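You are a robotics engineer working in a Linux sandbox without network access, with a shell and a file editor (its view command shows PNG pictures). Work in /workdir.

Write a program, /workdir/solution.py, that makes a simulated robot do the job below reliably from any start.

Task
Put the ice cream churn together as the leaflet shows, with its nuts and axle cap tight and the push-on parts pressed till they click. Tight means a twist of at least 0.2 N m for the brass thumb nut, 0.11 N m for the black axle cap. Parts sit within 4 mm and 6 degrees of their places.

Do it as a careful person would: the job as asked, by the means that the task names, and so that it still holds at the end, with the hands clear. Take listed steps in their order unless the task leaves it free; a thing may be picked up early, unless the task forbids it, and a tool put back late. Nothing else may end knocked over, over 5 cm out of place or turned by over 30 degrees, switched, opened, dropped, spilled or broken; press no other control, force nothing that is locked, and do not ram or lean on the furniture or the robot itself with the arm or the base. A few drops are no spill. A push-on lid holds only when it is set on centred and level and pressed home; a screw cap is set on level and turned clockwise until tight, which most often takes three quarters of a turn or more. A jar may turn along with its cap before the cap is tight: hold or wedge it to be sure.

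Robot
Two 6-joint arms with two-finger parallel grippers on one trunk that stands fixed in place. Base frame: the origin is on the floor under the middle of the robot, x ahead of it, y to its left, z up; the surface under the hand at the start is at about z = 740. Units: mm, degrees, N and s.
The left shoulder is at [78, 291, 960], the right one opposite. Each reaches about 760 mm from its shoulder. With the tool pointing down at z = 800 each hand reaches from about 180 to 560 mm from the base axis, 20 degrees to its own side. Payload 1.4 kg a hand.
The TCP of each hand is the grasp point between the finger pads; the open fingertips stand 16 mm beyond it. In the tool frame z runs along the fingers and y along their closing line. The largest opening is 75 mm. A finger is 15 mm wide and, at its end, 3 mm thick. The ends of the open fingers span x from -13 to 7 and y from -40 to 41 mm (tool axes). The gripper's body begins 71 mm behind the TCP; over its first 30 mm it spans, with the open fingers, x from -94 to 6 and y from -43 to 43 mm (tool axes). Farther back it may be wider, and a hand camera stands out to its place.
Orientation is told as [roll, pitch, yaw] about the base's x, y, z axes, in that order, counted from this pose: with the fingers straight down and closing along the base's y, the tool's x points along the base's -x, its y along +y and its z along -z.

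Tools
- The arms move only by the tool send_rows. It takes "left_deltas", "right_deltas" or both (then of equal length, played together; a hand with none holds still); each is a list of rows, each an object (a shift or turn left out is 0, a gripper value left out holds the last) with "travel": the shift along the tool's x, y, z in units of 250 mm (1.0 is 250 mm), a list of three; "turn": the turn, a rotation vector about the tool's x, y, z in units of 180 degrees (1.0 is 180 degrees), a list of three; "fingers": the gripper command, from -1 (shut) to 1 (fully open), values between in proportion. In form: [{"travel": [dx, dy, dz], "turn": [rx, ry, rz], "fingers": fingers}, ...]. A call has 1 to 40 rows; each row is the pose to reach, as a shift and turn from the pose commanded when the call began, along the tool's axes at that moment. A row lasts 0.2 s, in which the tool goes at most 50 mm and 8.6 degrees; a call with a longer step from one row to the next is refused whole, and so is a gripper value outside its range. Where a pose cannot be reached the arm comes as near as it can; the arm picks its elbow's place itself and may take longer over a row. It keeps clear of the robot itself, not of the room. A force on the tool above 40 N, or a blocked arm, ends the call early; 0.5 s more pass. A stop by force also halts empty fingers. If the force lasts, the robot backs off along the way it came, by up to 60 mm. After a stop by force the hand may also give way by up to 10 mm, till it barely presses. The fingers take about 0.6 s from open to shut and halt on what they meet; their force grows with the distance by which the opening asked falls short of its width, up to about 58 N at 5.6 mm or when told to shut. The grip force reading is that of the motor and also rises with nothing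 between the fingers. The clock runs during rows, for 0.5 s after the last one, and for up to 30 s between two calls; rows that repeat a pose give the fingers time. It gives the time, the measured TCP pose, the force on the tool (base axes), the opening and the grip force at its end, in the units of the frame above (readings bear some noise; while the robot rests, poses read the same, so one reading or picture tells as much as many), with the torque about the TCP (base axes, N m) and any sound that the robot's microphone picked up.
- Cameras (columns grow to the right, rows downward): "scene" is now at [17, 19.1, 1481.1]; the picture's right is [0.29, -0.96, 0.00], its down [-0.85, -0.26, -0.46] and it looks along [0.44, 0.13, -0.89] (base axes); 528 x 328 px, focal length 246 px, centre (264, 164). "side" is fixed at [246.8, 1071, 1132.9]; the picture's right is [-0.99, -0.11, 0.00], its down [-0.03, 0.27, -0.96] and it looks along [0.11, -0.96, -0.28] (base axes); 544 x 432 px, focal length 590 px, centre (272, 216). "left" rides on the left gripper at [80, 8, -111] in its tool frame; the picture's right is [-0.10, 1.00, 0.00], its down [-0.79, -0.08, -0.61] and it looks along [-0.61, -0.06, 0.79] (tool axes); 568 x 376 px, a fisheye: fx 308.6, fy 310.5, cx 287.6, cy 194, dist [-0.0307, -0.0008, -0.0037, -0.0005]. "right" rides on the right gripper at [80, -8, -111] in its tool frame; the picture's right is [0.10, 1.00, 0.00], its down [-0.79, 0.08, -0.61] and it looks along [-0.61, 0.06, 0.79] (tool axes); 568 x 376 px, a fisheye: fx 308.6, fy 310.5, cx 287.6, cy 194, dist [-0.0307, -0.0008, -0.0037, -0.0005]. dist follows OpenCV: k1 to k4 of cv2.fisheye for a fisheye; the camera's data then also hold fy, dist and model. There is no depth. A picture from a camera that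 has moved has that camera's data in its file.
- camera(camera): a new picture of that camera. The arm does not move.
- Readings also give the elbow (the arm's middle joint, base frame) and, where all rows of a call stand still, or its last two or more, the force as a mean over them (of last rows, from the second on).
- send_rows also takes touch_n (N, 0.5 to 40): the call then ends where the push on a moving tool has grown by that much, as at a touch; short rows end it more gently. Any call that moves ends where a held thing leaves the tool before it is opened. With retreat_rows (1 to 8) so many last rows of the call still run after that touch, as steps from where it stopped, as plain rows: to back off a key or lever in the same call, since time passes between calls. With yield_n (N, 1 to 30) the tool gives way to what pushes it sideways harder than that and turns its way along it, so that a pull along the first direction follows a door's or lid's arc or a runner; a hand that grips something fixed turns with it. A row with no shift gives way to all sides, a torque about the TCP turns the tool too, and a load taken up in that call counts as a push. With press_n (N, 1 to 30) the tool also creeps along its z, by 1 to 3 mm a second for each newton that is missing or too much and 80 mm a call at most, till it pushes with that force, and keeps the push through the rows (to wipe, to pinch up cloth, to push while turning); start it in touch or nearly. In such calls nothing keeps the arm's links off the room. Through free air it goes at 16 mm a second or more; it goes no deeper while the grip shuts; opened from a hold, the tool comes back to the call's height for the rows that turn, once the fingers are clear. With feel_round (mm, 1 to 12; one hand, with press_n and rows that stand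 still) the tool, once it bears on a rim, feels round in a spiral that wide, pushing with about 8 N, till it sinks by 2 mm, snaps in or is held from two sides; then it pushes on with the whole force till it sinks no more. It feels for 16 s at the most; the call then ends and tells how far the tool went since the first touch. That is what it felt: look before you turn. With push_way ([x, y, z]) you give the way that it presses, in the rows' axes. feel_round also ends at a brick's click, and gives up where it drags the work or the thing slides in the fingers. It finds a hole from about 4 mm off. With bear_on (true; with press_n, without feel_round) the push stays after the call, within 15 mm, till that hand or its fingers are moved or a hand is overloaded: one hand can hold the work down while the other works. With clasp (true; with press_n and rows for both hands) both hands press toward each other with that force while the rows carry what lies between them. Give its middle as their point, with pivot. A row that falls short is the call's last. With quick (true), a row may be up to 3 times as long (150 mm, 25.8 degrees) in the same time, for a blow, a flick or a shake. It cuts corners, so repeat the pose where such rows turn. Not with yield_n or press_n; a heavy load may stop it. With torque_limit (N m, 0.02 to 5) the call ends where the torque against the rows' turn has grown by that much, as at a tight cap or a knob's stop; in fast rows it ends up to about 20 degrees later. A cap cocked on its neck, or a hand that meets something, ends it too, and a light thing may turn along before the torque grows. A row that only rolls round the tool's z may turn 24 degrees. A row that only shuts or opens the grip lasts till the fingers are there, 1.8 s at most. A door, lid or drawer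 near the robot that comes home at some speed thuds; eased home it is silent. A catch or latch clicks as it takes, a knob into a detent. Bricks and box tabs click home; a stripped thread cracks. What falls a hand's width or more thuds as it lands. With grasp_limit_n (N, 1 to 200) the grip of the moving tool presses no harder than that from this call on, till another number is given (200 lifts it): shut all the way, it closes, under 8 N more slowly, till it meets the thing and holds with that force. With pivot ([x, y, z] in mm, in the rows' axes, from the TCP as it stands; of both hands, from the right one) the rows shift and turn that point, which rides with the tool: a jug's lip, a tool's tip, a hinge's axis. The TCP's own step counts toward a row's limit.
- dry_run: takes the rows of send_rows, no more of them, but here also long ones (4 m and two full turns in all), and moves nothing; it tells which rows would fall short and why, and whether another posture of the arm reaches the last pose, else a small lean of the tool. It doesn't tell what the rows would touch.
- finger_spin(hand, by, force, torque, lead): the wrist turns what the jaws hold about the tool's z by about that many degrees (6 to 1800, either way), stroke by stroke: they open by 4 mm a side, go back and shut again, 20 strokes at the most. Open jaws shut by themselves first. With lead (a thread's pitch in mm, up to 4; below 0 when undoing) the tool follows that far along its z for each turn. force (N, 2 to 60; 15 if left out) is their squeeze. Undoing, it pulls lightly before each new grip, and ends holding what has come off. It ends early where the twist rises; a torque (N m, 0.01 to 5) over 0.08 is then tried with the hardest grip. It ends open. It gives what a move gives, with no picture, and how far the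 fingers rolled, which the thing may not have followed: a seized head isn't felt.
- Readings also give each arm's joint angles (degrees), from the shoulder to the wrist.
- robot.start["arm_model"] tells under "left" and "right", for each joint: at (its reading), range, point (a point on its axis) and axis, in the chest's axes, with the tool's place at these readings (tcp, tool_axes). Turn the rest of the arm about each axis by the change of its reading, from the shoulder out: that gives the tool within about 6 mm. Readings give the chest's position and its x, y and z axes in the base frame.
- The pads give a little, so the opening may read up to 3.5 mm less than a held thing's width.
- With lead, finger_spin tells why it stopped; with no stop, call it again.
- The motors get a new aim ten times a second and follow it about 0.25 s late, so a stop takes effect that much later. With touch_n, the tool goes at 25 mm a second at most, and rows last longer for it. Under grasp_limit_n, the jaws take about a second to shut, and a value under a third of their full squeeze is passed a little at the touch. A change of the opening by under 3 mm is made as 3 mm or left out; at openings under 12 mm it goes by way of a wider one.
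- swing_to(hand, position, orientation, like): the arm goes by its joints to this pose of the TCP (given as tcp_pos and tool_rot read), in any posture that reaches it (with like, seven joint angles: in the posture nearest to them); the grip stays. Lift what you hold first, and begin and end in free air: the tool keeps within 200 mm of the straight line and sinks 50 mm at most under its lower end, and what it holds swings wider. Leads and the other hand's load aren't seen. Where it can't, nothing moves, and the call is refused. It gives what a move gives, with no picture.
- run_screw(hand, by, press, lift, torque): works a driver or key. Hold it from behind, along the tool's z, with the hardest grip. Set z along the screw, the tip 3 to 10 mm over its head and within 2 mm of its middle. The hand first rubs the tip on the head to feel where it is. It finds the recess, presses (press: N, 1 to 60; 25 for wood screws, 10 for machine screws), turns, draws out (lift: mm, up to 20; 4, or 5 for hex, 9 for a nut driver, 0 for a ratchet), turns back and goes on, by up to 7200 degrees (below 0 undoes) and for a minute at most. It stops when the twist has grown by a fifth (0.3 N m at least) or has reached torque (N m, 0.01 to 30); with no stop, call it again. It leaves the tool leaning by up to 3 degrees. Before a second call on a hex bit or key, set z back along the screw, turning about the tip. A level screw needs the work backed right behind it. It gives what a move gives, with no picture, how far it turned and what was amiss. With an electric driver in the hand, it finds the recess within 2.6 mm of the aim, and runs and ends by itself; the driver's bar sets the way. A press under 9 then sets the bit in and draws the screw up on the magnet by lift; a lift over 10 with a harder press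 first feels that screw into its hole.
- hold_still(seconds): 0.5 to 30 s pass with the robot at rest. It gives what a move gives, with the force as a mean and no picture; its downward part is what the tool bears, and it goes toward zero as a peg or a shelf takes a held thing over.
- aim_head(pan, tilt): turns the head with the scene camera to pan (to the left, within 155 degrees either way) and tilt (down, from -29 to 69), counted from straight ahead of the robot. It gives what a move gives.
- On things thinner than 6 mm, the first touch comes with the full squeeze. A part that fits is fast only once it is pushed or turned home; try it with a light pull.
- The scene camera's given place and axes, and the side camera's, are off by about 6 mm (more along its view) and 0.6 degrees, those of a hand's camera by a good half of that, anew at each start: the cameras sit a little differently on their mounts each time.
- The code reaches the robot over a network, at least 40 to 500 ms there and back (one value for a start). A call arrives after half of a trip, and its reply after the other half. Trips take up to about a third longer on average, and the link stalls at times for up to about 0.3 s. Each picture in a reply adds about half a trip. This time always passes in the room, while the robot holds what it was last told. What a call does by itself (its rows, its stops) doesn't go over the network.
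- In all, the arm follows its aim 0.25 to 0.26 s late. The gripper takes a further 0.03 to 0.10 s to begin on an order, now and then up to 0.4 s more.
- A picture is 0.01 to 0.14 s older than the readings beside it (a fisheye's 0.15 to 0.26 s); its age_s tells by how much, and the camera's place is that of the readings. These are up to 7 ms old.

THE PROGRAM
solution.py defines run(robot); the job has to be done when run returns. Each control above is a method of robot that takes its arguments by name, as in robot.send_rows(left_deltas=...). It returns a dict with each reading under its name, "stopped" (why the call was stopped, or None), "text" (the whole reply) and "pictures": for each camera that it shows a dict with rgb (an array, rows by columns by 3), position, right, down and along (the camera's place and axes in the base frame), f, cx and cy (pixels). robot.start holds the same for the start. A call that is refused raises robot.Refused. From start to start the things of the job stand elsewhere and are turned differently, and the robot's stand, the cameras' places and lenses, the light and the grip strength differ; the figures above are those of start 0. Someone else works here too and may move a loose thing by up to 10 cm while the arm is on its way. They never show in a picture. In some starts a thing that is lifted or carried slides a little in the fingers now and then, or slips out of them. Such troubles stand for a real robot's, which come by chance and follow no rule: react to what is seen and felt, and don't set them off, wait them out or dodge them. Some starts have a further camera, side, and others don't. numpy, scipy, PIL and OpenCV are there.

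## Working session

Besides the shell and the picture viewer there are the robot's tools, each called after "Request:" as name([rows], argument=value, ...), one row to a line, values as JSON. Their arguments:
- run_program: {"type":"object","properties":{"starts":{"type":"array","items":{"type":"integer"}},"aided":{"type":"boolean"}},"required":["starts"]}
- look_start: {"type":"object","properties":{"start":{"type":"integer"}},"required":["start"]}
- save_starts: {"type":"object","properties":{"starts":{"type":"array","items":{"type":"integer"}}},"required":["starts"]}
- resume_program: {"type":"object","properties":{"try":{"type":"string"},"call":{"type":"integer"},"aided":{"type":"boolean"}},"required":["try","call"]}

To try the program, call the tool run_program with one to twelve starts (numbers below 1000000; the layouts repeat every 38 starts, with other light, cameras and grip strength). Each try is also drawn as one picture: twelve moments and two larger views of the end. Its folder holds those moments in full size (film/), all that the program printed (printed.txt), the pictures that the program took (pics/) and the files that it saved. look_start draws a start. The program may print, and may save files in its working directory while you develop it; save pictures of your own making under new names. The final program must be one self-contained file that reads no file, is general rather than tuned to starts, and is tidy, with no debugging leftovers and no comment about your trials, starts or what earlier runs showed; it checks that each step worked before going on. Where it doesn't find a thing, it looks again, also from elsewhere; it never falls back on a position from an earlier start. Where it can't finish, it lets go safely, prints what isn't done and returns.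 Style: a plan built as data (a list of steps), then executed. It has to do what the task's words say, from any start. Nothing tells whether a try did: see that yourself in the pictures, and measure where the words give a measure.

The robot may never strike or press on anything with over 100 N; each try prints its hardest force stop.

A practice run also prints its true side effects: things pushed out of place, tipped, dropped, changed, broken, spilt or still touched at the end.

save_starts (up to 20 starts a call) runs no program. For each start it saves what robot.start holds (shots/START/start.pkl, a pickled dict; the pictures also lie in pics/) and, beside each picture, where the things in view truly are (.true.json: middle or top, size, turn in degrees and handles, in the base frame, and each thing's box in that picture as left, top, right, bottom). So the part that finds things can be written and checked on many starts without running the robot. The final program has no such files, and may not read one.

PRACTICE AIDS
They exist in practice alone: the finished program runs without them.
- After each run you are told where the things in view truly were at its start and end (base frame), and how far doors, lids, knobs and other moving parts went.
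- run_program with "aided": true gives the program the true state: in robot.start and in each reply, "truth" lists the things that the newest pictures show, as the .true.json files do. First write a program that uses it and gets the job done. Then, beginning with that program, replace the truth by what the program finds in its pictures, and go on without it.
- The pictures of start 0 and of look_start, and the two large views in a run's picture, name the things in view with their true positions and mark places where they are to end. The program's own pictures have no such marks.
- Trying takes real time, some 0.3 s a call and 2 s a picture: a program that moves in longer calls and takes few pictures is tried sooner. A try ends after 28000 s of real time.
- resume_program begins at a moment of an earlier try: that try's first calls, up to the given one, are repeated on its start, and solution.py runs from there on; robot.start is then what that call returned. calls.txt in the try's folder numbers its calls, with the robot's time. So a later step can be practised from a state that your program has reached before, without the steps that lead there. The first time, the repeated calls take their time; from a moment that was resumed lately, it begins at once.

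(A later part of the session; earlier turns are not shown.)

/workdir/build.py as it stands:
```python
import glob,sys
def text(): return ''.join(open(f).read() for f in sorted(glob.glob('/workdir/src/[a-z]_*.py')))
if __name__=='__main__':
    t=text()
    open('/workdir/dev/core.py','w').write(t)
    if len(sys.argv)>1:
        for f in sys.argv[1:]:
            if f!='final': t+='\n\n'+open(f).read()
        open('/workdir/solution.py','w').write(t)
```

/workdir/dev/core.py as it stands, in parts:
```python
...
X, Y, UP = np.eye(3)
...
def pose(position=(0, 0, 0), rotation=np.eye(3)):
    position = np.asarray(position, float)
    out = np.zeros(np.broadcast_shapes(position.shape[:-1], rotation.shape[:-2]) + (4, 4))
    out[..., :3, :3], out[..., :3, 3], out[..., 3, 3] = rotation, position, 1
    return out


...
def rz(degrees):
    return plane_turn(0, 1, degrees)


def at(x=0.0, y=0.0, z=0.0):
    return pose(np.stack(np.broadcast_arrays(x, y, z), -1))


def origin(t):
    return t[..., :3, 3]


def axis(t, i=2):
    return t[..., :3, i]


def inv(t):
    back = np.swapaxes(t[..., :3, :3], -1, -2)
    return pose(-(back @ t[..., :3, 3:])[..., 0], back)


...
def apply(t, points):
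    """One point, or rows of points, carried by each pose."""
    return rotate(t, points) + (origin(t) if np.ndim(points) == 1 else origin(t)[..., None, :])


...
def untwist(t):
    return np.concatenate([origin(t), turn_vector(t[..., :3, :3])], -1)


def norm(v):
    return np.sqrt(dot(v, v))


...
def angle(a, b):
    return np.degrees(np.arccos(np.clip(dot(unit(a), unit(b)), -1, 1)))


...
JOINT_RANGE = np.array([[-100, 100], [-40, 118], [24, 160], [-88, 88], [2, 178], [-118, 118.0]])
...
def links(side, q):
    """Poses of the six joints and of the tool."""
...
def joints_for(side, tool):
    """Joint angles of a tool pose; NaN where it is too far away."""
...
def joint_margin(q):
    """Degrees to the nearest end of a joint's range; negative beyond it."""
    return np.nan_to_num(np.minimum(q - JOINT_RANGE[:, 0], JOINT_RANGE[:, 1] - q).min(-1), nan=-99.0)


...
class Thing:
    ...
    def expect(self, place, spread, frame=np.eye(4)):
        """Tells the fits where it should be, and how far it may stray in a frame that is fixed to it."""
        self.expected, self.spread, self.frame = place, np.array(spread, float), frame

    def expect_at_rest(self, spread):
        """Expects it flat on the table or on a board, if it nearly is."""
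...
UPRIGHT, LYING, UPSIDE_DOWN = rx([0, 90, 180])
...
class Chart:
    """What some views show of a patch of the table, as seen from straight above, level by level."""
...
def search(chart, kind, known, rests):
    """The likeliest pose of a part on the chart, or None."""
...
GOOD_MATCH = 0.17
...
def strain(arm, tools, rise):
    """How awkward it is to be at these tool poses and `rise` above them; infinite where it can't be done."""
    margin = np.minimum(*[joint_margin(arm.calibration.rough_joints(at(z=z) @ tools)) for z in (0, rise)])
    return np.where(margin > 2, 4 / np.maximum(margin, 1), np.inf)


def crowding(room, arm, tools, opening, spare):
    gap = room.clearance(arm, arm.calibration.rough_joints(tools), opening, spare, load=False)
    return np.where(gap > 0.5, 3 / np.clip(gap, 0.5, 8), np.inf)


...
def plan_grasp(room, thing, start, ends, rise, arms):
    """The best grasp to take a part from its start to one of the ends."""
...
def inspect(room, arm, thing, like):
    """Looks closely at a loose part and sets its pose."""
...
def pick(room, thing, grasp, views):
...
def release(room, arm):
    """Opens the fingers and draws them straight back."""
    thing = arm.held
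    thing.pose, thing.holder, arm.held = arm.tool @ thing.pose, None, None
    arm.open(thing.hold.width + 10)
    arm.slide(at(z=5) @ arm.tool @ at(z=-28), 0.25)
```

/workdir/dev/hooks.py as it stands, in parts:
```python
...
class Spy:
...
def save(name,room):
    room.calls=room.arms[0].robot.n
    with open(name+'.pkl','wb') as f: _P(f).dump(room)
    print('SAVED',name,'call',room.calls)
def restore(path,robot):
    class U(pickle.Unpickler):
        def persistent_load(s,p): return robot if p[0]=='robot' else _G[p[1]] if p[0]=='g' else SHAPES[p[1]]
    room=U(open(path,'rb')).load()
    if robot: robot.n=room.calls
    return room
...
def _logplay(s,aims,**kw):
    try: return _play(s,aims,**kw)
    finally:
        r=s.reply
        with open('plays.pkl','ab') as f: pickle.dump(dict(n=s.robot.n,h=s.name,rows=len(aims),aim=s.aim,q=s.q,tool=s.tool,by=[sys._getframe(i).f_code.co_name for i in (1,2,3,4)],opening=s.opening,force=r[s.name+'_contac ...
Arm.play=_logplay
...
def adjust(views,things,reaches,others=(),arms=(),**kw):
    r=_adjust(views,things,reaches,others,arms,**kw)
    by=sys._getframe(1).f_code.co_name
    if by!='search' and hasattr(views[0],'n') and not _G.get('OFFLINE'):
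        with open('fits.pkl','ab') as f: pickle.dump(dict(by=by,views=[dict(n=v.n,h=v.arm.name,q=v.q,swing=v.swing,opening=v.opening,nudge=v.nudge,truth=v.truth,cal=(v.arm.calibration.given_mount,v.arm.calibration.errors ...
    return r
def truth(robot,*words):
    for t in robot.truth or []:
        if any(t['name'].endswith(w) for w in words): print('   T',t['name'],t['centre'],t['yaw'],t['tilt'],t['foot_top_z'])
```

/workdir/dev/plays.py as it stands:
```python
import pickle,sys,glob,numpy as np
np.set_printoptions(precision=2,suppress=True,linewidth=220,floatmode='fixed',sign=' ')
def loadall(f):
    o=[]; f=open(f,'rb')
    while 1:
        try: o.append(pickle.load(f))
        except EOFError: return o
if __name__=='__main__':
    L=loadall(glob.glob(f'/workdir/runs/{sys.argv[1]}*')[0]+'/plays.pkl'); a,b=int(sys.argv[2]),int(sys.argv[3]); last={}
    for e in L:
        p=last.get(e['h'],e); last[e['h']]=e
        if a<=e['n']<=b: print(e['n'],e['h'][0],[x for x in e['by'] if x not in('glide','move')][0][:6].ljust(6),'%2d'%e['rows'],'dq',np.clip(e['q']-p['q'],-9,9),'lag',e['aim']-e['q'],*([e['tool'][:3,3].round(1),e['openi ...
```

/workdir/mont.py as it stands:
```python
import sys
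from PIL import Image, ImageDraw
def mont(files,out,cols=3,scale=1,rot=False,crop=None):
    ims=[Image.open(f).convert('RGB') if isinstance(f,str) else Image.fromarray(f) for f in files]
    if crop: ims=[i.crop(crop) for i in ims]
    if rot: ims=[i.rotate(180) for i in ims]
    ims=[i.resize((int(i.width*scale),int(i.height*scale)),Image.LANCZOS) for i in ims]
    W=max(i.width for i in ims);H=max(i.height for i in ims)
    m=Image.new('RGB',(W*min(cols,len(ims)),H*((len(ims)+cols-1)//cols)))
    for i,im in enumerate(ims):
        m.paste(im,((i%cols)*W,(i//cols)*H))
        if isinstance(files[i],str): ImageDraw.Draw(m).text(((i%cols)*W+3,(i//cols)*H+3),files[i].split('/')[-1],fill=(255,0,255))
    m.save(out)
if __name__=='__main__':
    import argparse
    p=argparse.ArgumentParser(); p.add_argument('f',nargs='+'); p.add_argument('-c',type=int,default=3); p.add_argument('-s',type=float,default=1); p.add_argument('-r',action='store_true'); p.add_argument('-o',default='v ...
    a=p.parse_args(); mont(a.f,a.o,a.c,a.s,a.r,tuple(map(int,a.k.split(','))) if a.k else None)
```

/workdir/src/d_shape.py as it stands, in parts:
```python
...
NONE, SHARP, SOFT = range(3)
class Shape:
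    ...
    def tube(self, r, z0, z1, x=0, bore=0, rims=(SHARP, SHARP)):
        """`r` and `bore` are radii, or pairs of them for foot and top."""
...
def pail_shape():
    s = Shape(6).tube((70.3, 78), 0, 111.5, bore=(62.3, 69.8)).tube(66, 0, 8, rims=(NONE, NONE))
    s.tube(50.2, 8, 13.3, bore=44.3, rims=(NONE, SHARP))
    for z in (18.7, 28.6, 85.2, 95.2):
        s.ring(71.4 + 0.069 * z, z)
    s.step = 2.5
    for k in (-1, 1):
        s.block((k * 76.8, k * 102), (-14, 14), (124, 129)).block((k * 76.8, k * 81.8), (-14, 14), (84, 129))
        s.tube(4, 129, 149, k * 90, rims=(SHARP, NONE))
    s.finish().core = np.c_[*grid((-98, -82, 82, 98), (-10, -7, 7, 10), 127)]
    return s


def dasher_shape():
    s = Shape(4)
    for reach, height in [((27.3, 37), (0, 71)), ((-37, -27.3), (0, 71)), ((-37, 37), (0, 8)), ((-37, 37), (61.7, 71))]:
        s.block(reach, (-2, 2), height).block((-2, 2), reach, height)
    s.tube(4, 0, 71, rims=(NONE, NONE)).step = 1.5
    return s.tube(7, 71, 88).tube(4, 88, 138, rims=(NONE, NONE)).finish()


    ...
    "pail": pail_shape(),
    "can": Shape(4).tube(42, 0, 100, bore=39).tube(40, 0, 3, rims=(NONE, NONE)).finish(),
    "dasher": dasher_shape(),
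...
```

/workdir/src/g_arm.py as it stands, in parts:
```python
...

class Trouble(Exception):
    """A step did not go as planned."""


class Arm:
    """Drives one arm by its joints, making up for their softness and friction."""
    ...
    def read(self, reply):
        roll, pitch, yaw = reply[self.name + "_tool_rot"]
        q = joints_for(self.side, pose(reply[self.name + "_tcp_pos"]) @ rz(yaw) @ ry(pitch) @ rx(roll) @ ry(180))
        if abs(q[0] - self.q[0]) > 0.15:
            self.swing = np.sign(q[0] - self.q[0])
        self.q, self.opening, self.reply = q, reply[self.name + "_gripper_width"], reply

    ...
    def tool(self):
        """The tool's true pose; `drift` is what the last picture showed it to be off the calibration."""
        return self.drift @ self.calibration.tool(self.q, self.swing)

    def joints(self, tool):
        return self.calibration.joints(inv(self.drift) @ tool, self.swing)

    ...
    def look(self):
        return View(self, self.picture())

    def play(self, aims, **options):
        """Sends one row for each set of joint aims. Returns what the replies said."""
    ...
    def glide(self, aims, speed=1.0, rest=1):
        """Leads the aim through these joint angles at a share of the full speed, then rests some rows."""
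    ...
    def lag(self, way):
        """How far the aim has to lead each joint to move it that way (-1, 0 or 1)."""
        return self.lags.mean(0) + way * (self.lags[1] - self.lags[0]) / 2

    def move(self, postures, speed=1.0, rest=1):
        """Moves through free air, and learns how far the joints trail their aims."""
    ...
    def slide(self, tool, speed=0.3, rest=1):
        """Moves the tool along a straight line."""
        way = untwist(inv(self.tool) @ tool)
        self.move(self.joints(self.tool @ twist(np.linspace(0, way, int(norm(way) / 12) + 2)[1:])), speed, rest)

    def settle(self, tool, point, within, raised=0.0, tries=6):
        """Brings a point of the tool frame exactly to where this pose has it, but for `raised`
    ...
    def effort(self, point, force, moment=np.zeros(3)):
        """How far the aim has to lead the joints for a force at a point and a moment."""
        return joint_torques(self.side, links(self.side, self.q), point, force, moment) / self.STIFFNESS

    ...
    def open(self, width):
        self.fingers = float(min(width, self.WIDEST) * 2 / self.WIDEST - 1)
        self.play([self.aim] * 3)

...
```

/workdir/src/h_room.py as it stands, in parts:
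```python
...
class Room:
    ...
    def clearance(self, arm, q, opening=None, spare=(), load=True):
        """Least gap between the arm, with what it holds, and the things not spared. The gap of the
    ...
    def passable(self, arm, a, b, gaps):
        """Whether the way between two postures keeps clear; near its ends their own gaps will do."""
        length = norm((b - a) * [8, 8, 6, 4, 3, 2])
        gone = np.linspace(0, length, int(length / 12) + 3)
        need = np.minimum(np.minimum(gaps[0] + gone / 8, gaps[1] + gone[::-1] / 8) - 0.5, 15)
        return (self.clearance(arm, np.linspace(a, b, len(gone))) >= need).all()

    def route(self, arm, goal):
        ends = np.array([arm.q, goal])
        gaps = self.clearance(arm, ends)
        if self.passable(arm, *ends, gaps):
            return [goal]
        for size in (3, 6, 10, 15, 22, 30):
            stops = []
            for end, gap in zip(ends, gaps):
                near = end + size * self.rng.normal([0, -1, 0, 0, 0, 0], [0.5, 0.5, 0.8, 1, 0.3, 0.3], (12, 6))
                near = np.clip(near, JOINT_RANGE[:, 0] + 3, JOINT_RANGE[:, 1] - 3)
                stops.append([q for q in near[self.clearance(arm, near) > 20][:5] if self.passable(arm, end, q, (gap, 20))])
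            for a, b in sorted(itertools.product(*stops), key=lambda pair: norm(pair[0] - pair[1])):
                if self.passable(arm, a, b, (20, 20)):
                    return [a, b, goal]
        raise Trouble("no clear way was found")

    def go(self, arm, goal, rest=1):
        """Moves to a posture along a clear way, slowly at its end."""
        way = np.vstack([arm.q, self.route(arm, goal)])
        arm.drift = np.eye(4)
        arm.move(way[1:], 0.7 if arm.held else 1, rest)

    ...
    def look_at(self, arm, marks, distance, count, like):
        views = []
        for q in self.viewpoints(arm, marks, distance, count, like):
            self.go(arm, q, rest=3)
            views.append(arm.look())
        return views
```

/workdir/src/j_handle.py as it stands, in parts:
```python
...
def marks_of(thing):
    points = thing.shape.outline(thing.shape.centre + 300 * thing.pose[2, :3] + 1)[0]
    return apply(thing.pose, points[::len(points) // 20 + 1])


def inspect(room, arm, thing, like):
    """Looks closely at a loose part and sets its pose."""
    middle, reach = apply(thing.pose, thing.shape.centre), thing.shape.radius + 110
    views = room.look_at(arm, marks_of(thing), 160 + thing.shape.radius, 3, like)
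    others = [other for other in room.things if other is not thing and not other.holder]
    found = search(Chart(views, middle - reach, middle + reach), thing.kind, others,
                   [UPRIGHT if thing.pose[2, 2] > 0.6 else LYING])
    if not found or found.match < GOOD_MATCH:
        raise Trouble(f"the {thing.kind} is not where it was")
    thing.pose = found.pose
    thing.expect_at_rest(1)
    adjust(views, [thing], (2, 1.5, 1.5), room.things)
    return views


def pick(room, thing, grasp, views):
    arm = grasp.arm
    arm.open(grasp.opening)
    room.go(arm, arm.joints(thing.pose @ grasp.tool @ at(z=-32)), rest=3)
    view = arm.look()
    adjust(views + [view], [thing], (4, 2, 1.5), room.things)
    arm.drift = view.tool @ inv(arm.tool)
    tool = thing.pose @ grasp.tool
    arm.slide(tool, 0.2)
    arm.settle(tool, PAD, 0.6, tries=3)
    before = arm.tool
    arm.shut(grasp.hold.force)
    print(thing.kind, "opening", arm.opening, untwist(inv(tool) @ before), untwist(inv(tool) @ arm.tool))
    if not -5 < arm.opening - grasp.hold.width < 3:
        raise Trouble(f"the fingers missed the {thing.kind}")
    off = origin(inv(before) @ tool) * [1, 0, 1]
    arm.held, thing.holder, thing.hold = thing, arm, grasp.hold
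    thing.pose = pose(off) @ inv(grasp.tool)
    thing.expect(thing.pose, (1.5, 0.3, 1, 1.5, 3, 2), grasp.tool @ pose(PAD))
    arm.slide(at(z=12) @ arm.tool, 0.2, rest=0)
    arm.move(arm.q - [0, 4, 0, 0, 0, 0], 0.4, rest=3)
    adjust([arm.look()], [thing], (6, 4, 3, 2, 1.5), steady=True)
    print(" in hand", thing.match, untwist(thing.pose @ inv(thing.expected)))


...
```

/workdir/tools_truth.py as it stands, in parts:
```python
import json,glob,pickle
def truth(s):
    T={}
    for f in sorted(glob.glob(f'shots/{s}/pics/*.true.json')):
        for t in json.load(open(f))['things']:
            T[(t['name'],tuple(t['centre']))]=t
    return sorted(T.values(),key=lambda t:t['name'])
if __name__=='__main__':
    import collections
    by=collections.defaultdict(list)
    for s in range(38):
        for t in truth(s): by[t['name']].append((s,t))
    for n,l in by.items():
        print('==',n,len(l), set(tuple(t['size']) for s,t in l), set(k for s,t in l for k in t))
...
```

```bash
cd /workdir && cat > dev/t19.py <<'E'
from plays import *
import re
from core import *
L=[e for e in loadall('/workdir/runs/014_start29/plays.pkl') if e['h']=='right']
g=lambda e,k: np.array(eval(re.search(k+r': (\[.*\])',e['text']).group(1)))
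q0=g(L[2],'right_joint angles'); p0=g(L[2],'right_tcp_pos'); r0=g(L[2],'right_tool_rot')
for e in L[2:42]: print((e['aim']-L[2]['aim'])[[1,3]],np.delete(g(e,'right_joint angles')-q0,2).round(1),e['q']-L[2]['q'],g(e,'right_tcp_pos')-p0,g(e,'right_tool_rot')-r0)
E
cd dev && python3 t19.py | sed 's/0 / /g;s/ 0\./ ./g;s/-0\./-./g'
```

```text
[ .0  .00] [ .0  .0  .0  .0  .0  .00] [ .0  .0  .0  .0  .0  .00] [ .0  .0  .00] [ .0  .0  .00]
[ .0  .12] [-.1  .0  .0  .0  .0  .00] [-.04 -.01 -.01  .02 -.01 -.03] [-.1 -.2  .10] [ .0  .0  .00]
[ .0  .24] [-.1  .0  .0  .0  .0  .00] [-.04 -.01  .01 -.0 -.01 -.03] [-.1 -.2  .00] [ .0  .0  .00]
[ .0  .36] [-.1  .0  .0  .0  .0  .00] [-.0 -.1  .11 -.1  .03 -.01] [-.1 -.1  .10] [ .0 -.1  .00]
[ .0  .48] [ .0  .0  .0  .3  .1  .00] [-.01 -.03  .03  .35  .08  .02] [-1.6  .3 -.10] [-.2  .3  .00]
[ .0  .60] [ .0  .0  .0  .3  .1  .00] [-.01 -.03  .03  .35  .08  .02] [-1.6  .3 -.10] [-.2  .3  .00]
[ .0  .72] [-.1  .0  .0  .4  .6  .20] [-.04 -.11  .16  .25  .57  .17] [-2.2 -1.1 -.30] [-.6  .1 -.20]
[ .0  .84] [ .0  .0  .0  .4  .6  .20] [ .14  .0 -.07  .5  .65  .25] [-1.9 -.2  .00] [-.7  .2 -.10]
[ .0  .96] [ .0  .0  .0  .7  .6  .20] [-.0 -.01  .04  .71  .61  .14] [-3.5 -.5 -.50] [-.8  .5 -.10]
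[ .0  1.08] [-.1  .0  .0  .7  .6  .20] [-.0 -.01  .01  .74  .61  .14] [-3.5 -.5 -.40] [-.8  .5 -.10]
[ .0  .96] [-.1  .0  .0  .9  .6  .20] [-.01 -.09  .11  .81  .57  .14] [-4.2 -.2 -.40] [-.8  .6 -.10]
[ .0  .84] [ .0  .0  .0  .9  .6  .20] [ .07 -.05  .04  .85  .56  .12] [-3.9  .2 -.30] [-.8  .6  .00]
[ .0  .72] [ .0  .0  .0  .9  .6  .20] [ .07 -.05  .04  .85  .56  .12] [-3.9  .2 -.30] [-.8  .6  .00]
[ .0  .60] [ .0  .0  .0  .6  .6  .20] [ .08  .0 -.01  .52  .58  .10] [-2.4 -.3 -.30] [-.7  .3  .00]
[ .0  .48] [ .1  .0  .0  .6  .6  .20] [ .11 -.01  .01  .52  .58  .13] [-2.4 -.1 -.30] [-.7  .3  .00]
[ .0  .36] [ .0  .0  .0  .6  .4  .20] [ .03  .02 -.02  .54  .36  .16] [-2.3  .0 -.30] [-.5  .4 -.10]
[ .0  .24] [ .0  .0  .0  .6  .4  .20] [ .05  .04 -.05  .59  .46  .18] [-2.4 -.1 -.30] [-.6  .4 -.10]
[ .0  .12] [ .1  .0  .0  .6  .4  .20] [ .1  .06 -.06  .58  .45  .14] [-2.2  .2 -.40] [-.6  .4  .00]
[ .0  .00] [-.1  .0  .0  .4  .1  .20] [-.04 -.04 -.02  .42  .1  .08] [-1.7  .1  .20] [-.2  .3 -.10]
[ .0 -.12] [ .0  .0  .0  .3  .1  .20] [ .05 -.05  .04  .27  .16  .16] [-1.2  .4  .00] [-.2  .2 -.10]
[ .0 -.24] [ .0  .0  .0  .3  .1  .20] [ .05 -.05  .04  .27  .16  .16] [-1.2  .4  .00] [-.2  .2 -.10]
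[ .0 -.36] [ .0  .0 -.1  .1 -.1  .20] [ .03 -.07 -.0  .13 -.1  .13] [-.3  .7  .40] [ .1  .1 -.10]
[ .0 -.48] [ .0  .0 -.1  .1 -.1  .20] [ .02 -.09  .05  .1 -.1  .13] [-.4  .7  .30] [ .1  .1 -.10]
[ .0 -.60] [-.1  .0 -.1 -.2 -.4  .10] [-.09 -.03 -.07 -.16 -.41  .10] [ 1.2  .3  .70] [ .5 -.1 -.20]
[ .0 -.72] [ .0  .0 -.1 -.2 -.4  .20] [-.01  .01 -.1 -.17 -.41  .08] [ 1.5  .7  .60] [ .5 -.1 -.10]
[ .0 -.84] [-.1  .0 -.1 -.3 -.6  .20] [ .0 -.02 -.08 -.32 -.54  .18] [ 2.2  1.0  .80] [ .7 -.2 -.20]
[ .0 -.96] [-.1  .0 -.1 -.4 -.6  .20] [ .02 -.02 -.06 -.45 -.5  .19] [ 2.6  .9  .70] [ .7 -.3 -.20]
[ .0 -1.08] [-.1  .0 -.1 -.5 -.8  .10] [-.0 -.05 -.06 -.52 -.79  .16] [ 3.1  1.4  1.00] [ 1.0 -.3 -.20]
[ .0 -.96] [ .0  .0 -.1 -.5 -.8  .20] [ .03 -.04 -.07 -.51 -.78  .20] [ 3.2  1.6  1.00] [ 1.0 -.3 -.20]
[ .0 -.84] [ .0  .0 -.1 -.6 -.7  .20] [ .04 -.02 -.09 -.61 -.77  .10] [ 3.6  1.4  1.00] [ 1.0 -.4 -.10]
[ .0 -.72] [ .0  .0 -.1 -.6 -.7  .20] [ .02 -.02 -.12 -.58 -.77  .09] [ 3.6  1.3  1.10] [ 1.0 -.4 -.10]
[ .0 -.60] [-.1  .0 -.1 -.5 -.7  .10] [-.03 -.03 -.07 -.49 -.7  .14] [ 2.9  1.0  .90] [ .9 -.3 -.20]
[ .0 -.48] [-.1  .0 -.1 -.5 -.7  .10] [-.04 -.05 -.07 -.47 -.7  .13] [ 2.8  1.0  1.00] [ .9 -.3 -.20]
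[ .0 -.36] [ .0  .0 -.1 -.5 -.5  .20] [ .1 -.06 -.04 -.51 -.47  .16] [ 2.9  1.2  .90] [ .7 -.4 -.10]
[ .0 -.24] [ .0  .0 -.1 -.5 -.5  .20] [ .05 -.06 -.07 -.49 -.48  .11] [ 2.8  .9  1.00] [ .7 -.4 -.10]
[ .0 -.12] [ .0  .0 -.1  .0 -.4  .20] [ .09 -.07 -.05 -.01 -.35  .09] [ .8  1.5  .80] [ .4  .0  .00]
[ .0  .00] [ .0  .0 -.1  .0 -.4  .20] [ .02 -.09 -.01 -.04 -.34  .12] [ .6  1.1  .70] [ .4  .0 -.10]
[ .0  .00] [ .0  .0 -.1  .0 -.4  .20] [ .02 -.09 -.01 -.04 -.34  .12] [ .6  1.1  .70] [ .4  .0 -.10]
[ .16  .00] [ .0  .0 -.1  .2 -.4  .20] [ .01 -.02 -.02  .09 -.42  .13] [ .2  1.4  .30] [ .4  .2 -.10]
[ .31  .00] [ .1  .0 -.1  .2 -.4  .20] [ .13 -.0 -.06  .12 -.41  .15] [ .5  2.1  .40] [ .4  .2  .00]
```

```bash
cd /workdir && python3 - <<'E'
import re
def sub(f,a,b):
    s=open(f).read(); assert a in s,(f,a); open(f,'w').write(s.replace(a,b))
sub('src/h_room.py',"need = np.minimum(np.minimum(gaps[0] + gone / 8, gaps[1] + gone[::-1] / 8) - 0.5, 15)",
 "need = [np.minimum(gap, np.interp(far, (0, 60, 120), (4, 6, 15))) if gap > 15 else\n                min(gap, 4) + np.interp(far, (0, 60, 180), (-0.5, 0, 11)) for gap, far in zip(gaps, (gone, gone[::-1]))]")
s=open('src/h_room.py').read()
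a=s.index("        need = ["); b=s.index("    def route")
s=s[:a]+'''        need = [np.interp(far, (0, 50, 160), (min(gap - 0.5, 6), np.clip(gap - 0.5, 2, 8), 15))
                for gap, far in zip(gaps, (gone, gone[::-1]))]
        return (self.clearance(arm, np.linspace(a, b, len(gone))) >= np.minimum(*need)).all()

'''+s[b:]
s=s.replace('''                near = np.clip(near, JOINT_RANGE[:, 0] + 3, JOINT_RANGE[:, 1] - 3)
''','''                tool = links(arm.side, end)[-1]
                near = np.r_[joints_for(arm.side, np.array([at(z=5 * size) @ tool, tool @ at(z=-5 * size)])), near]
                near = near[joint_margin(near) > 1]
''').replace("(12, 6))\n                tool","(16, 6))\n                tool")
open('src/h_room.py','w').write(s)
sub('src/d_shape.py',".tube(66, 0, 8, rims=(NONE, NONE))\n    s.tube(50.2, 8, 13.3",".tube(66, 0, 10, rims=(NONE, NONE))\n    s.tube(50.2, 10, 13.8")
sub('src/g_arm.py','''        return self.lags.mean(0) + way * (self.lags[1] - self.lags[0]) / 2
''','''        load = self.effort(apply(self.tool @ self.held.pose, self.held.shape.centre), WEIGHTS.get(self.held.kind, 0.15) * UP) if self.held else 0
        return self.lags.mean(0) + load + way * (self.lags[1] - self.lags[0]) / 2
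''')
sub('src/g_arm.py','class Trouble(','WEIGHTS = {"can": 1.6, "dasher": 0.5, "lid": 0.5, "bridge": 1.0}\n\n\nclass Trouble(')
E
cat > dev/x1.py <<'E'
def get(room,kind,i=0): return [t for t in room.things if t.kind==kind][i]
def odd(arm): return [l for l in arm.reply['text'].split('\n') if not l.startswith(('left_','right_','time','chest','left joints','right joints'))]
def take(room,th,ends,rise):
    g=plan_grasp(room,th,th.pose,ends,rise,room.arms)
    for a in room.arms:
        if a is not g.arm and norm(a.q-Arm.PARKED)>5: room.go(a,Arm.PARKED)
    g.arm.open(75)
    V=inspect(room,g.arm,th,g.arm.joints(th.pose@g.tool)); print('##',th.kind,round(th.match,2),origin(th.pose),angle(axis(th.pose),UP).round(1))
    g=plan_grasp(room,th,th.pose,ends,rise,[g.arm]); print(' grasp',g.arm.name,round(g.cost,1),angle(axis(g.tool),-UP).round(),g.arm.joints(th.pose@g.tool).round())
    pick(room,th,g,V); return g.arm
def put(room,th,parent,rel,yaws,enter,rise,marks,fitted,force=6,tag=None,let=True):
    arm=take(room,th,parent.pose@rel@rz(yaws),rise); tag=tag or th.kind.replace(' ','_')
    tools=parent.pose@rel@rz(yaws)@inv(th.pose)
    c=strain(arm,tools,rise)+crowding(room,arm,tools,th.hold.width+8,(th,'table')); rel=rel@rz(yaws[c.argmin()]); th.rel=rel; th.parent=parent
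    goal=lambda z: parent.pose@rel@at(z=z)@inv(th.pose)
    V=room.look_at(arm,apply(parent.pose,marks),180+th.shape.radius*1.2,3,arm.joints(goal(rise)))
    for t in fitted: t.expect(t.pose,(3,3,1,.3,.3,2))
    adjust(V,[th]+fitted,(5,3,2,1.5),room.things); print(' seen',[(t.kind,round(t.match,2),origin(t.pose)) for t in [th]+fitted])
    room.go(arm,arm.joints(goal(rise))); arm.slide(goal(enter+5),.2)
    for i in range(2):
        arm.settle(goal(enter+1),origin(th.pose),.5,.55,3); arm.play([arm.aim]); V.append(arm.look()); e=untwist(inv(parent.pose@rel)@arm.tool@th.pose)
        adjust(V,[th]+fitted,(3,2,1.5),room.things); arm.drift=V[-1].tool@inv(arm.tool)@arm.drift
        print(' hover',e,untwist(inv(parent.pose@rel)@arm.tool@th.pose))
    arm.settle(goal(enter),origin(th.pose),.4,.55); room.V=V; save('over_'+tag,room)
    show(arm,'set'); arm.move(arm.q+[0,1.1,0,0,0,0],.04); show(arm,'poke')
    for i in range(5):
        if where(arm)[2]<enter-2.5: break
        arm.move(arm.q-[0,.9,0,0,0,0],.1); arm.settle(goal(enter),origin(th.pose),.4,.55);  arm.move(arm.q+[0,1.3,0,0,0,0],.04); show(arm,'poke')
    while where(arm)[2]>8:
        z=where(arm)[2]; arm.slide(goal(max(3,z-25)),.1); show(arm,'down')
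        if where(arm)[2]>z-3: break
    for f in range(3,force+1,3): push(arm,f); show(arm,'F%d'%f)
    arm.glide(arm.q+arm.lag(0),.2); show(arm,'relaxed'); save('held_'+tag,room)
    if let: letgo(room,arm,tag)
def letgo(room,arm,tag):
    th=arm.held; release(room,arm); arm.play([arm.aim]*2); arm.look(); truth(arm.robot,th.kind.split()[-1],'pail'); save(tag,room)
def where(arm): th=arm.held; return untwist(inv(th.parent.pose@th.rel)@arm.tool@th.pose)
def push(arm,f): arm.glide(arm.q+arm.lag(0)+arm.effort(origin(arm.tool@arm.held.pose),-f*UP),.1,2)
def show(arm,tag): print('  ',tag,where(arm).round(1),arm.reply[arm.name+'_contact_force'],arm.opening,*odd(arm))
def ringmarks(r,z,x=0): return apply(at(x,0,z)@rz(np.arange(0,360,30)),r*X)
R=np.arange(0,360,15.)
E
cat > dev/x2.py <<'E'
def run(robot):
    robot=Spy(robot); room=restore('/workdir/runs/013_start29/can.pkl',robot)
    pail,can,dasher,lid,bridge=[get(room,k) for k in ('pail','can','dasher','lid','bridge')]
    can.pose=pail.pose@at(z=10)
    put(room,dasher,can,at(z=3),R[::2],100,108,ringmarks(42,101),[pail,can],9)
    put(room,lid,dasher,at(z=92),R,47,55,np.r_[ringmarks(5,138),ringmarks(42,98)],[pail,can,dasher],24)
    put(room,bridge,pail,at(z=129),R[::12],22,30,np.r_[ringmarks(10,130,90),ringmarks(10,130,-90)],[pail,dasher,lid],12)
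E
python3 build.py dev/hooks.py dev/x1.py dev/x2.py
```

```text
(no output)
```

Request:
resume_program(try="013_start29", call=107, aided=true)

```text
start 29: the program crashed; ended at 415 s after 75 calls; force stops 0; side effects: none; picture: runs/015_start29/film.png
truly, at the start (base frame, mm): wooden churn pail middle [401.0, 6.0, 815.0], turned 128.0 degrees; cream can middle [488.0, 393.0, 798.0], turned -74.0 degrees; white dasher middle [522.0, 278.0, 817.0], turned -74.0 degrees; can lid middle [411.0, 308.0, 759.0], turned -74.0 degrees; green gear bridge middle [258.0, 271.0, 773.0], turned 115.0 degrees; large yellow gear middle [356.0, -224.0, 762.0], turned -92.0 degrees; brass thumb nut middle [255.0, -281.0, 755.0], turned -50.0 degrees; brass thumb nut middle [513.0, -399.0, 755.0], turned 68.0 degrees; small orange gear middle [276.0, -354.0, 753.0], turned -92.0 degrees; clear gear cover middle [356.0, -323.0, 757.0], turned -92.0 degrees; green crank middle [435.0, -248.0, 760.0], turned -2.0 degrees; black axle cap middle [444.0, -398.0, 756.0], turned -7.0 degrees; red crank grip middle [588.0, -237.0, 751.0], turned -90.0 degrees; blue gear board middle [379.0, -293.0, 745.0], turned -92.0 degrees; grey can board middle [419.0, 310.0, 747.0], turned -74.0 degrees
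truly, at the end (base frame, mm): wooden churn pail middle [401.0, 6.0, 815.0], turned 128.0 degrees; cream can middle [401.0, 5.0, 800.0], turned -129.0 degrees; white dasher middle [402.0, 4.0, 823.0], turned -112.0 degrees; can lid middle [382.0, 353.0, 759.0], turned -77.0 degrees; green gear bridge middle [258.0, 271.0, 772.0], turned 115.0 degrees; large yellow gear middle [356.0, -224.0, 762.0], turned -92.0 degrees; brass thumb nut middle [255.0, -281.0, 755.0], turned -50.0 degrees; brass thumb nut middle [513.0, -399.0, 755.0], turned 68.0 degrees; small orange gear middle [276.0, -354.0, 753.0], turned -92.0 degrees; clear gear cover middle [356.0, -323.0, 757.0], turned -92.0 degrees; green crank middle [435.0, -248.0, 760.0], turned -2.0 degrees; black axle cap middle [444.0, -398.0, 756.0], turned -7.0 degrees; red crank grip middle [588.0, -237.0, 751.0], turned -90.0 degrees; grey can board middle [419.0, 310.0, 747.0], turned -74.0 degrees; blue gear board middle [379.0, -293.0, 745.0], turned -92.0 degrees; churn leaflet middle [711.0, 70.0, 873.0], turned -89.0 degrees
r 0.54 [521.65 279.67 748.74] 0.1
 grasp left 1.4 15.0 [ 3. 44. 76. 47. 92. -0.]
dasher opening 12.9 [-1.63  0.08 -1.04 -0.35 -0.5  -0.01] [-1.83 -0.02 -1.4  -0.37 -0.5  -0.11]
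 in hand 0.5192698677459213 [-0.22 -0.01 -0.02 -0.03  0.27  0.03]
 seen [('dasher', 0.54, array([22.13,  0.25, 85.1 ])), ('pail', 0.57, array([400.69,   6.85, 740.68])), ('can', 0.63, array([401.42,   6.22, 750.47]))]
 hover [  1.21   0.61 103.52   0.2   -0.51   0.05] [  1.51   0.85 103.98   0.25  -0.6    0.03]
 hover [ -0.19  -0.31 104.77  -0.1   -0.16   0.  ] [ -0.07  -0.23 104.57  -0.02  -0.2   -0.08]
SAVED over_dasher call 149
   set [  0.9   0.3 104.1   0.2  -0.6  -0.1] [-0.1, 0.3, 0.7] 12.9
   poke [ 0.9  0.6 97.7  0.4 -0.1 -0.1] [-1.5, 2.7, -0.7] 12.9
   poke [ 0.9 -0.6 98.1  0.1 -0.1 -0.2] [-0.9, 0.6, 0.2] 12.9
   poke [-1.2  0.6 94.5  0.3  0.7 -0.1] [-3.2, 2.4, -0.9] 12.9
   down [-0.4 -1.4 71.  -0.2 -0.  -0.2] [2.8, -2.8, -0.5] 12.9
   down [ 1.2 -0.1 47.5 -0.  -0.2  0. ] [0.0, -0.4, 0.7] 12.9
   down [ 0.3  1.  23.6 -0.   0.   0.2] [-0.1, -0.1, 0.3] 12.9
   down [ 0.8  0.4  2.   0.  -0.1  0. ] [0.5, 0.2, 1.4] 12.9
   F3 [ 0.8  0.8  1.9  0.  -0.1  0.1] [-0.6, -0.2, 2.0] 12.9
   F6 [ 0.7  1.2  1.6  0.  -0.   0.1] [-2.5, 1.9, 4.4] 12.9
   F9 [0.5 2.3 1.4 0.1 0.1 0.2] [-1.8, 1.5, 6.6] 12.9
   relaxed [ 2.2  2.   3.6  0.1 -0.2  0.2] [1.7, -1.8, 0.4] 12.9
SAVED held_dasher call 171
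   T wooden churn pail [401.0, 6.0, 815.0] 128.0 0 [740.0, 890.0]
   T white dasher [402.0, 4.0, 823.0] -112.0 0 [754.0, 893.0]
SAVED dasher call 175
Traceback (most recent call last):
  File "solution.py", line 1383, in run
    put(room,lid,dasher,at(z=92),R,47,55,np.r_[ringmarks(5,138),ringmarks(42,98)],[pail,can,dasher],24)
    ~~~^^^^^^^^^^^^^^^^^^^^^^^^^^^^^^^^^^^^^^^^^^^^^^^^^^^^^^^^^^^^^^^^^^^^^^^^^^^^^^^^^^^^^^^^^^^^^^^^
  File "solution.py", line 1346, in put
    arm=take(room,th,parent.pose@rel@rz(yaws),rise); tag=tag or th.kind.replace(' ','_')
  File "solution.py", line 1342, in take
    V=inspect(room,g.arm,th,g.arm.joints(th.pose@g.tool)); print('##',th.kind,round(th.match,2),origin(th.pose),angle(axis(th.pose),UP).round(1))
  File "solution.py", line 1244, in inspect
    raise Trouble(f"the {thing.kind} is not where it was")
<run_path>.Trouble: the lid is not where it was
```

```bash
cd /workdir && python3 mont.py $(ls runs/015_start29/pics/*_left.png | tail -12) -c 4 -s 0.6; python3 - <<'E'
def sub(f,a,b):
    s=open(f).read(); assert a in s,(f,a); open(f,'w').write(s.replace(a,b))
sub('dev/x1.py',"    V=inspect(room,g.arm,th,g.arm.joints(th.pose@g.tool)); print","""    for i in range(3):
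        try: V=inspect(room,g.arm,th,g.arm.joints(th.pose@g.tool)); break
        except Trouble as e: print(e)
    print""")
sub('src/d_shape.py',"tube(40, 0, 3, rims","tube(40, 0, 4, rims")
sub('src/d_shape.py',"tube(4, 88, 138,","tube(4, 88, 138.6,")
E
cat > dev/x2.py <<'E'
def run(robot):
    robot=Spy(robot); room=restore('/workdir/runs/015_start29/dasher.pkl',robot)
    pail,can,dasher,lid,bridge=[get(room,k) for k in ('pail','can','dasher','lid','bridge')]
    put(room,lid,dasher,at(z=92),R,47,55,np.r_[ringmarks(5,138),ringmarks(42,98)],[pail,can,dasher],24)
    put(room,bridge,pail,at(z=129),R[::12],24,32,np.r_[ringmarks(10,130,90),ringmarks(10,130,-90)],[pail,dasher,lid],12)
E
python3 build.py dev/hooks.py dev/x1.py dev/x2.py; head -3 runs/015_start29/calls.txt; tail -2 runs/015_start29/calls.txt
```

```text
1 3.5 s send_rows
2 6.0 s send_rows
3 9.9 s send_rows
181 414.1 s send_rows
182 414.6 s camera
```

View /workdir/v/a.png

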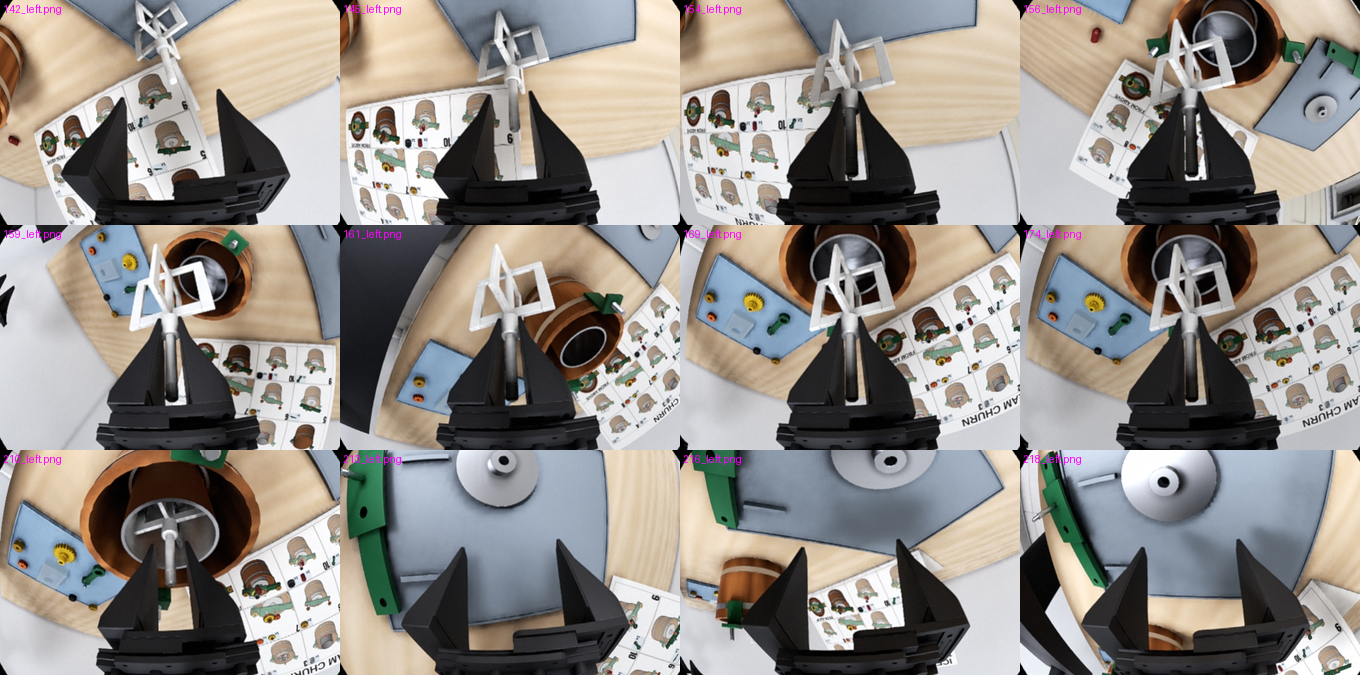

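```bash
cd /workdir && python3 - <<'E'
def sub(f,a,b):
    s=open(f).read(); assert a in s,(f,a); open(f,'w').write(s.replace(a,b))
s=open('src/j_handle.py').read()
a=s.index("def inspect"); b=s.index("def pick")
s=s[:a]+'''def inspect(room, arm, thing, like):
    """Looks closely at a loose part and sets its pose. Where it has gone, looks again from farther off."""
    others = [other for other in room.things if other is not thing and not other.holder]
    extra = 0
    for _ in range(5):
        middle, reach = apply(thing.pose, thing.shape.centre), thing.shape.radius + 70 + extra
        views = room.look_at(arm, marks_of(thing), 160 + thing.shape.radius + extra, 3, like)
        found = search(Chart(views, middle - reach, middle + reach), thing.kind, others,
                       [UPRIGHT if thing.pose[2, 2] > 0.6 else LYING])
        if not found or found.match < GOOD_MATCH:
            print("  not found", thing.kind, found and found.match)
            extra = min(extra + 110, 200)
            continue
        thing.pose = found.pose
        if not extra and norm(apply(thing.pose, thing.shape.centre) - middle) < 25:
            thing.expect_at_rest(1)
            adjust(views, [thing], (2, 1.5, 1.5), room.things)
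            return views
        extra = 0
    raise Trouble(f"the {thing.kind} is not where it was")


'''+s[b:]
open('src/j_handle.py','w').write(s)
E
python3 build.py dev/hooks.py dev/x1.py dev/x2.py
```

```text
(no output)
```

Request:
resume_program(try="015_start29", call=175, aided=true)

```text
start 29: the program crashed; ended at 594 s after 85 calls; force stops 0; side effects: none; picture: runs/016_start29/film.png
truly, at the start (base frame, mm): wooden churn pail middle [401.0, 6.0, 815.0], turned 128.0 degrees; cream can middle [488.0, 393.0, 798.0], turned -74.0 degrees; white dasher middle [522.0, 278.0, 817.0], turned -74.0 degrees; can lid middle [411.0, 308.0, 759.0], turned -74.0 degrees; green gear bridge middle [258.0, 271.0, 773.0], turned 115.0 degrees; large yellow gear middle [356.0, -224.0, 762.0], turned -92.0 degrees; brass thumb nut middle [255.0, -281.0, 755.0], turned -50.0 degrees; brass thumb nut middle [513.0, -399.0, 755.0], turned 68.0 degrees; small orange gear middle [276.0, -354.0, 753.0], turned -92.0 degrees; clear gear cover middle [356.0, -323.0, 757.0], turned -92.0 degrees; green crank middle [435.0, -248.0, 760.0], turned -2.0 degrees; black axle cap middle [444.0, -398.0, 756.0], turned -7.0 degrees; red crank grip middle [588.0, -237.0, 751.0], turned -90.0 degrees; blue gear board middle [379.0, -293.0, 745.0], turned -92.0 degrees; grey can board middle [419.0, 310.0, 747.0], turned -74.0 degrees
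truly, at the end (base frame, mm): wooden churn pail middle [401.0, 6.0, 815.0], turned 128.0 degrees; cream can middle [401.0, 5.0, 800.0], turned -129.0 degrees; white dasher middle [402.0, 5.0, 823.0], turned -112.0 degrees; can lid middle [401.0, 6.0, 855.0], turned 178.0 degrees; green gear bridge middle [258.0, 271.0, 772.0], turned 115.0 degrees; large yellow gear middle [356.0, -224.0, 762.0], turned -92.0 degrees; brass thumb nut middle [255.0, -281.0, 755.0], turned -50.0 degrees; brass thumb nut middle [513.0, -399.0, 755.0], turned 68.0 degrees; small orange gear middle [276.0, -354.0, 753.0], turned -92.0 degrees; clear gear cover middle [356.0, -323.0, 757.0], turned -92.0 degrees; green crank middle [435.0, -248.0, 760.0], turned -2.0 degrees; black axle cap middle [444.0, -398.0, 756.0], turned -7.0 degrees; red crank grip middle [588.0, -237.0, 751.0], turned -90.0 degrees; grey can board middle [419.0, 310.0, 747.0], turned -74.0 degrees
15 -0.03 -0.16 -0.07  0.05]
 seen [('lid', 0.49, array([ 3.41,  0.04, 25.18])), ('pail', 0.67, array([400.73,   6.71, 740.72])), ('can', 0.7, array([400.96,   5.87, 750.5 ])), ('dasher', 0.53, array([402.14,   5.26, 755.36]))]
 hover [ 0.28  2.4  56.28  0.85 -0.68 -0.12] [ 0.95  2.27 56.38  0.69 -0.48 -0.1 ]
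 hover [-0.28  0.22 50.13  0.23 -0.31  0.01] [ 0.29  0.13 50.38  0.13 -0.28 -0.09]
SAVED over_lid call 224
   set [-0.  -0.  51.1  0.3 -0.3 -0.1] [-1.0, 1.3, -1.4] 24.9
   poke [-0.5 -1.6 42.3 -0.7 -0.1 -0.1] [-1.6, 1.2, -1.7] 24.9
   down [ 0.4 -0.4 19.5  0.   0.1 -0. ] [2.5, -2.6, 0.1] 24.9
   down [ 1.1 -0.7  2.7 -0.4  0.1 -0.1] [0.6, -1.2, 0.2] 24.9
   F3 [ 0.7 -1.8  1.3 -0.6  0.2 -0.1] [1.2, 0.1, -0.3] 24.9
   F6 [ 1.  -2.3 -2.8 -0.8  0.4 -0.2] [1.3, -1.2, 4.2] 24.9
   F9 [ 0.8 -2.4 -3.3 -0.8  0.4 -0.2] [-0.5, -0.9, 8.9] 24.9
   F12 [ 1.2 -3.  -3.6 -0.9  0.4 -0.2] [0.0, 0.8, 11.6] 24.9
   F15 [ 1.5 -3.3 -4.  -0.9  0.5 -0.3] [2.2, -0.8, 15.9] 24.9
   F18 [ 1.6 -3.3 -4.3 -0.9  0.5 -0.4] [-1.3, 2.3, 16.3] 24.9
   F21 [ 1.1 -3.4 -4.5 -0.9  0.5 -0.3] [1.1, 0.5, 20.1] 24.9
   F24 [ 1.  -3.8 -5.2 -1.   0.5 -0.3] [0.7, -0.6, 22.3] 24.9
   relaxed [ 1.2 -2.1 -2.5 -0.5  0.3 -0.2] [0.9, -1.1, 2.0] 24.9
SAVED held_lid call 236
   T wooden churn pail [401.0, 6.0, 815.0] 128.0 0 [740.0, 890.0]
   T can lid [401.0, 6.0, 855.0] 178.0 0 [844.0, 866.0]
SAVED lid call 240
## bridge 0.26 [265.02 273.64 748.16] 12.3
 grasp right 2.7 30.0 [ 72.  73.  38.  38.  79. -42.]
bridge opening 0.0 [ -2.21  -2.2  -24.97  -0.19  -0.14   0.28] [ -1.86  -1.44 -21.82   0.15   0.05   0.5 ]
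Traceback (most recent call last):
  File "solution.py", line 1392, in run
    put(room,bridge,pail,at(z=129),R[::12],24,32,np.r_[ringmarks(10,130,90),ringmarks(10,130,-90)],[pail,dasher,lid],12)
    ~~~^^^^^^^^^^^^^^^^^^^^^^^^^^^^^^^^^^^^^^^^^^^^^^^^^^^^^^^^^^^^^^^^^^^^^^^^^^^^^^^^^^^^^^^^^^^^^^^^^^^^^^^^^^^^^^^^^
  File "solution.py", line 1356, in put
    arm=take(room,th,parent.pose@rel@rz(yaws),rise); tag=tag or th.kind.replace(' ','_')
  File "solution.py", line 1354, in take
    pick(room,th,g,V); return g.arm
    ~~~~^^^^^^^^^^^^^
  File "solution.py", line 1272, in pick
    raise Trouble(f"the fingers missed the {thing.kind}")
<run_path>.Trouble: the fingers missed the bridge
```

```bash
cd /workdir && python3 mont.py $(ls runs/016_start29/pics/*.png | tail -8) -c 3 -s 0.8; python3 dev/plays.py 016 246 262 v; cat > dev/said.py <<'E'
from plays import *
for e in loadall(glob.glob(f'/workdir/runs/{sys.argv[1]}*')[0]+'/plays.pkl'):
    o=[l for l in e['text'].split('\n') if not l.startswith(('left_','right_','time','chest','left joints','right joints'))]
    if o: print(e['n'],o)
E
python3 dev/said.py 016; python3 dev/said.py 015;python3 dev/said.py 013; python3 tools_truth.py 29 2>/dev/null | grep -i bridge
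```

```text
246 r go     16 dq [-3.70  7.01 -9.00  9.00 -1.03 -9.00] lag [-0.22  0.66 -0.08  0.21 -0.30 -0.46] [ 336.80  218.20  867.20] 75.0
248 r go      6 dq [ 9.00 -7.67  9.00 -9.00  9.00  7.24] lag [-0.08 -1.06  0.54 -0.26  0.39  0.21] [ 254.40  271.30  882.00] 75.0
250 r open    3 dq [ 0.00  0.01 -0.02  0.02  0.06  0.08] lag [-0.08 -1.07  0.56 -0.28  0.33  0.12] [ 254.50  271.20  882.00] 70.0
251 r go      9 dq [-6.84  9.00 -9.00  3.55 -9.00  9.00] lag [-0.27  1.41 -1.41  0.55 -0.23  0.64] [ 258.10  261.40  793.90] 70.0
253 r slide   6 dq [ 0.31  2.90 -2.55 -0.92  0.51  0.23] lag [ 0.65  4.78 -4.42 -0.86  1.30  0.87] [ 262.80  267.90  781.00] 70.0
255 r settle 30 dq [ 0.23  0.04 -0.36  0.59  0.32  0.32] lag [ 0.90  4.92 -4.24 -1.62  1.16  0.73] [ 260.90  267.60  781.70] 70.0
257 r settle 31 dq [ 0.08 -0.97  0.97 -0.83 -0.00 -0.16] lag [ 1.00  6.07 -5.39 -0.97  1.34  0.21] [ 260.60  269.40  787.10] 70.0
259 r settle 38 dq [ 0.05 -0.52  1.07 -0.30  0.11  0.11] lag [ 1.13  6.77 -6.64 -0.85  1.41  0.89] [ 259.60  267.20  786.60] 70.0
260 r shut    7 dq [ 0.20  0.41 -0.08 -0.47  0.47  0.42] lag [ 0.94  6.36 -6.56 -0.37  0.94  0.48] [ 259.10  268.20  783.50] 0.0
253 ["right hand out of reach, approached as far as the arm can: row 4 (row 4: the arm would meet the robot's body; short by 10.0 mm and 0.0 degrees)"]
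255 ["right hand out of reach, approached as far as the arm can: row 9 (row 9: the arm would meet the robot's body; short by 4.0 mm and 0.0 degrees)"]
257 ["right hand out of reach, approached as far as the arm can: row 10 (row 10: the arm would meet the robot's body; short by 3.0 mm and 0.0 degrees)"]
== green gear bridge 38 {(206.0, 54.0, 50.0)} {'centre', 'box', 'tilt', 'size', 'yaw', 'foot_top_z', 'name'}
```

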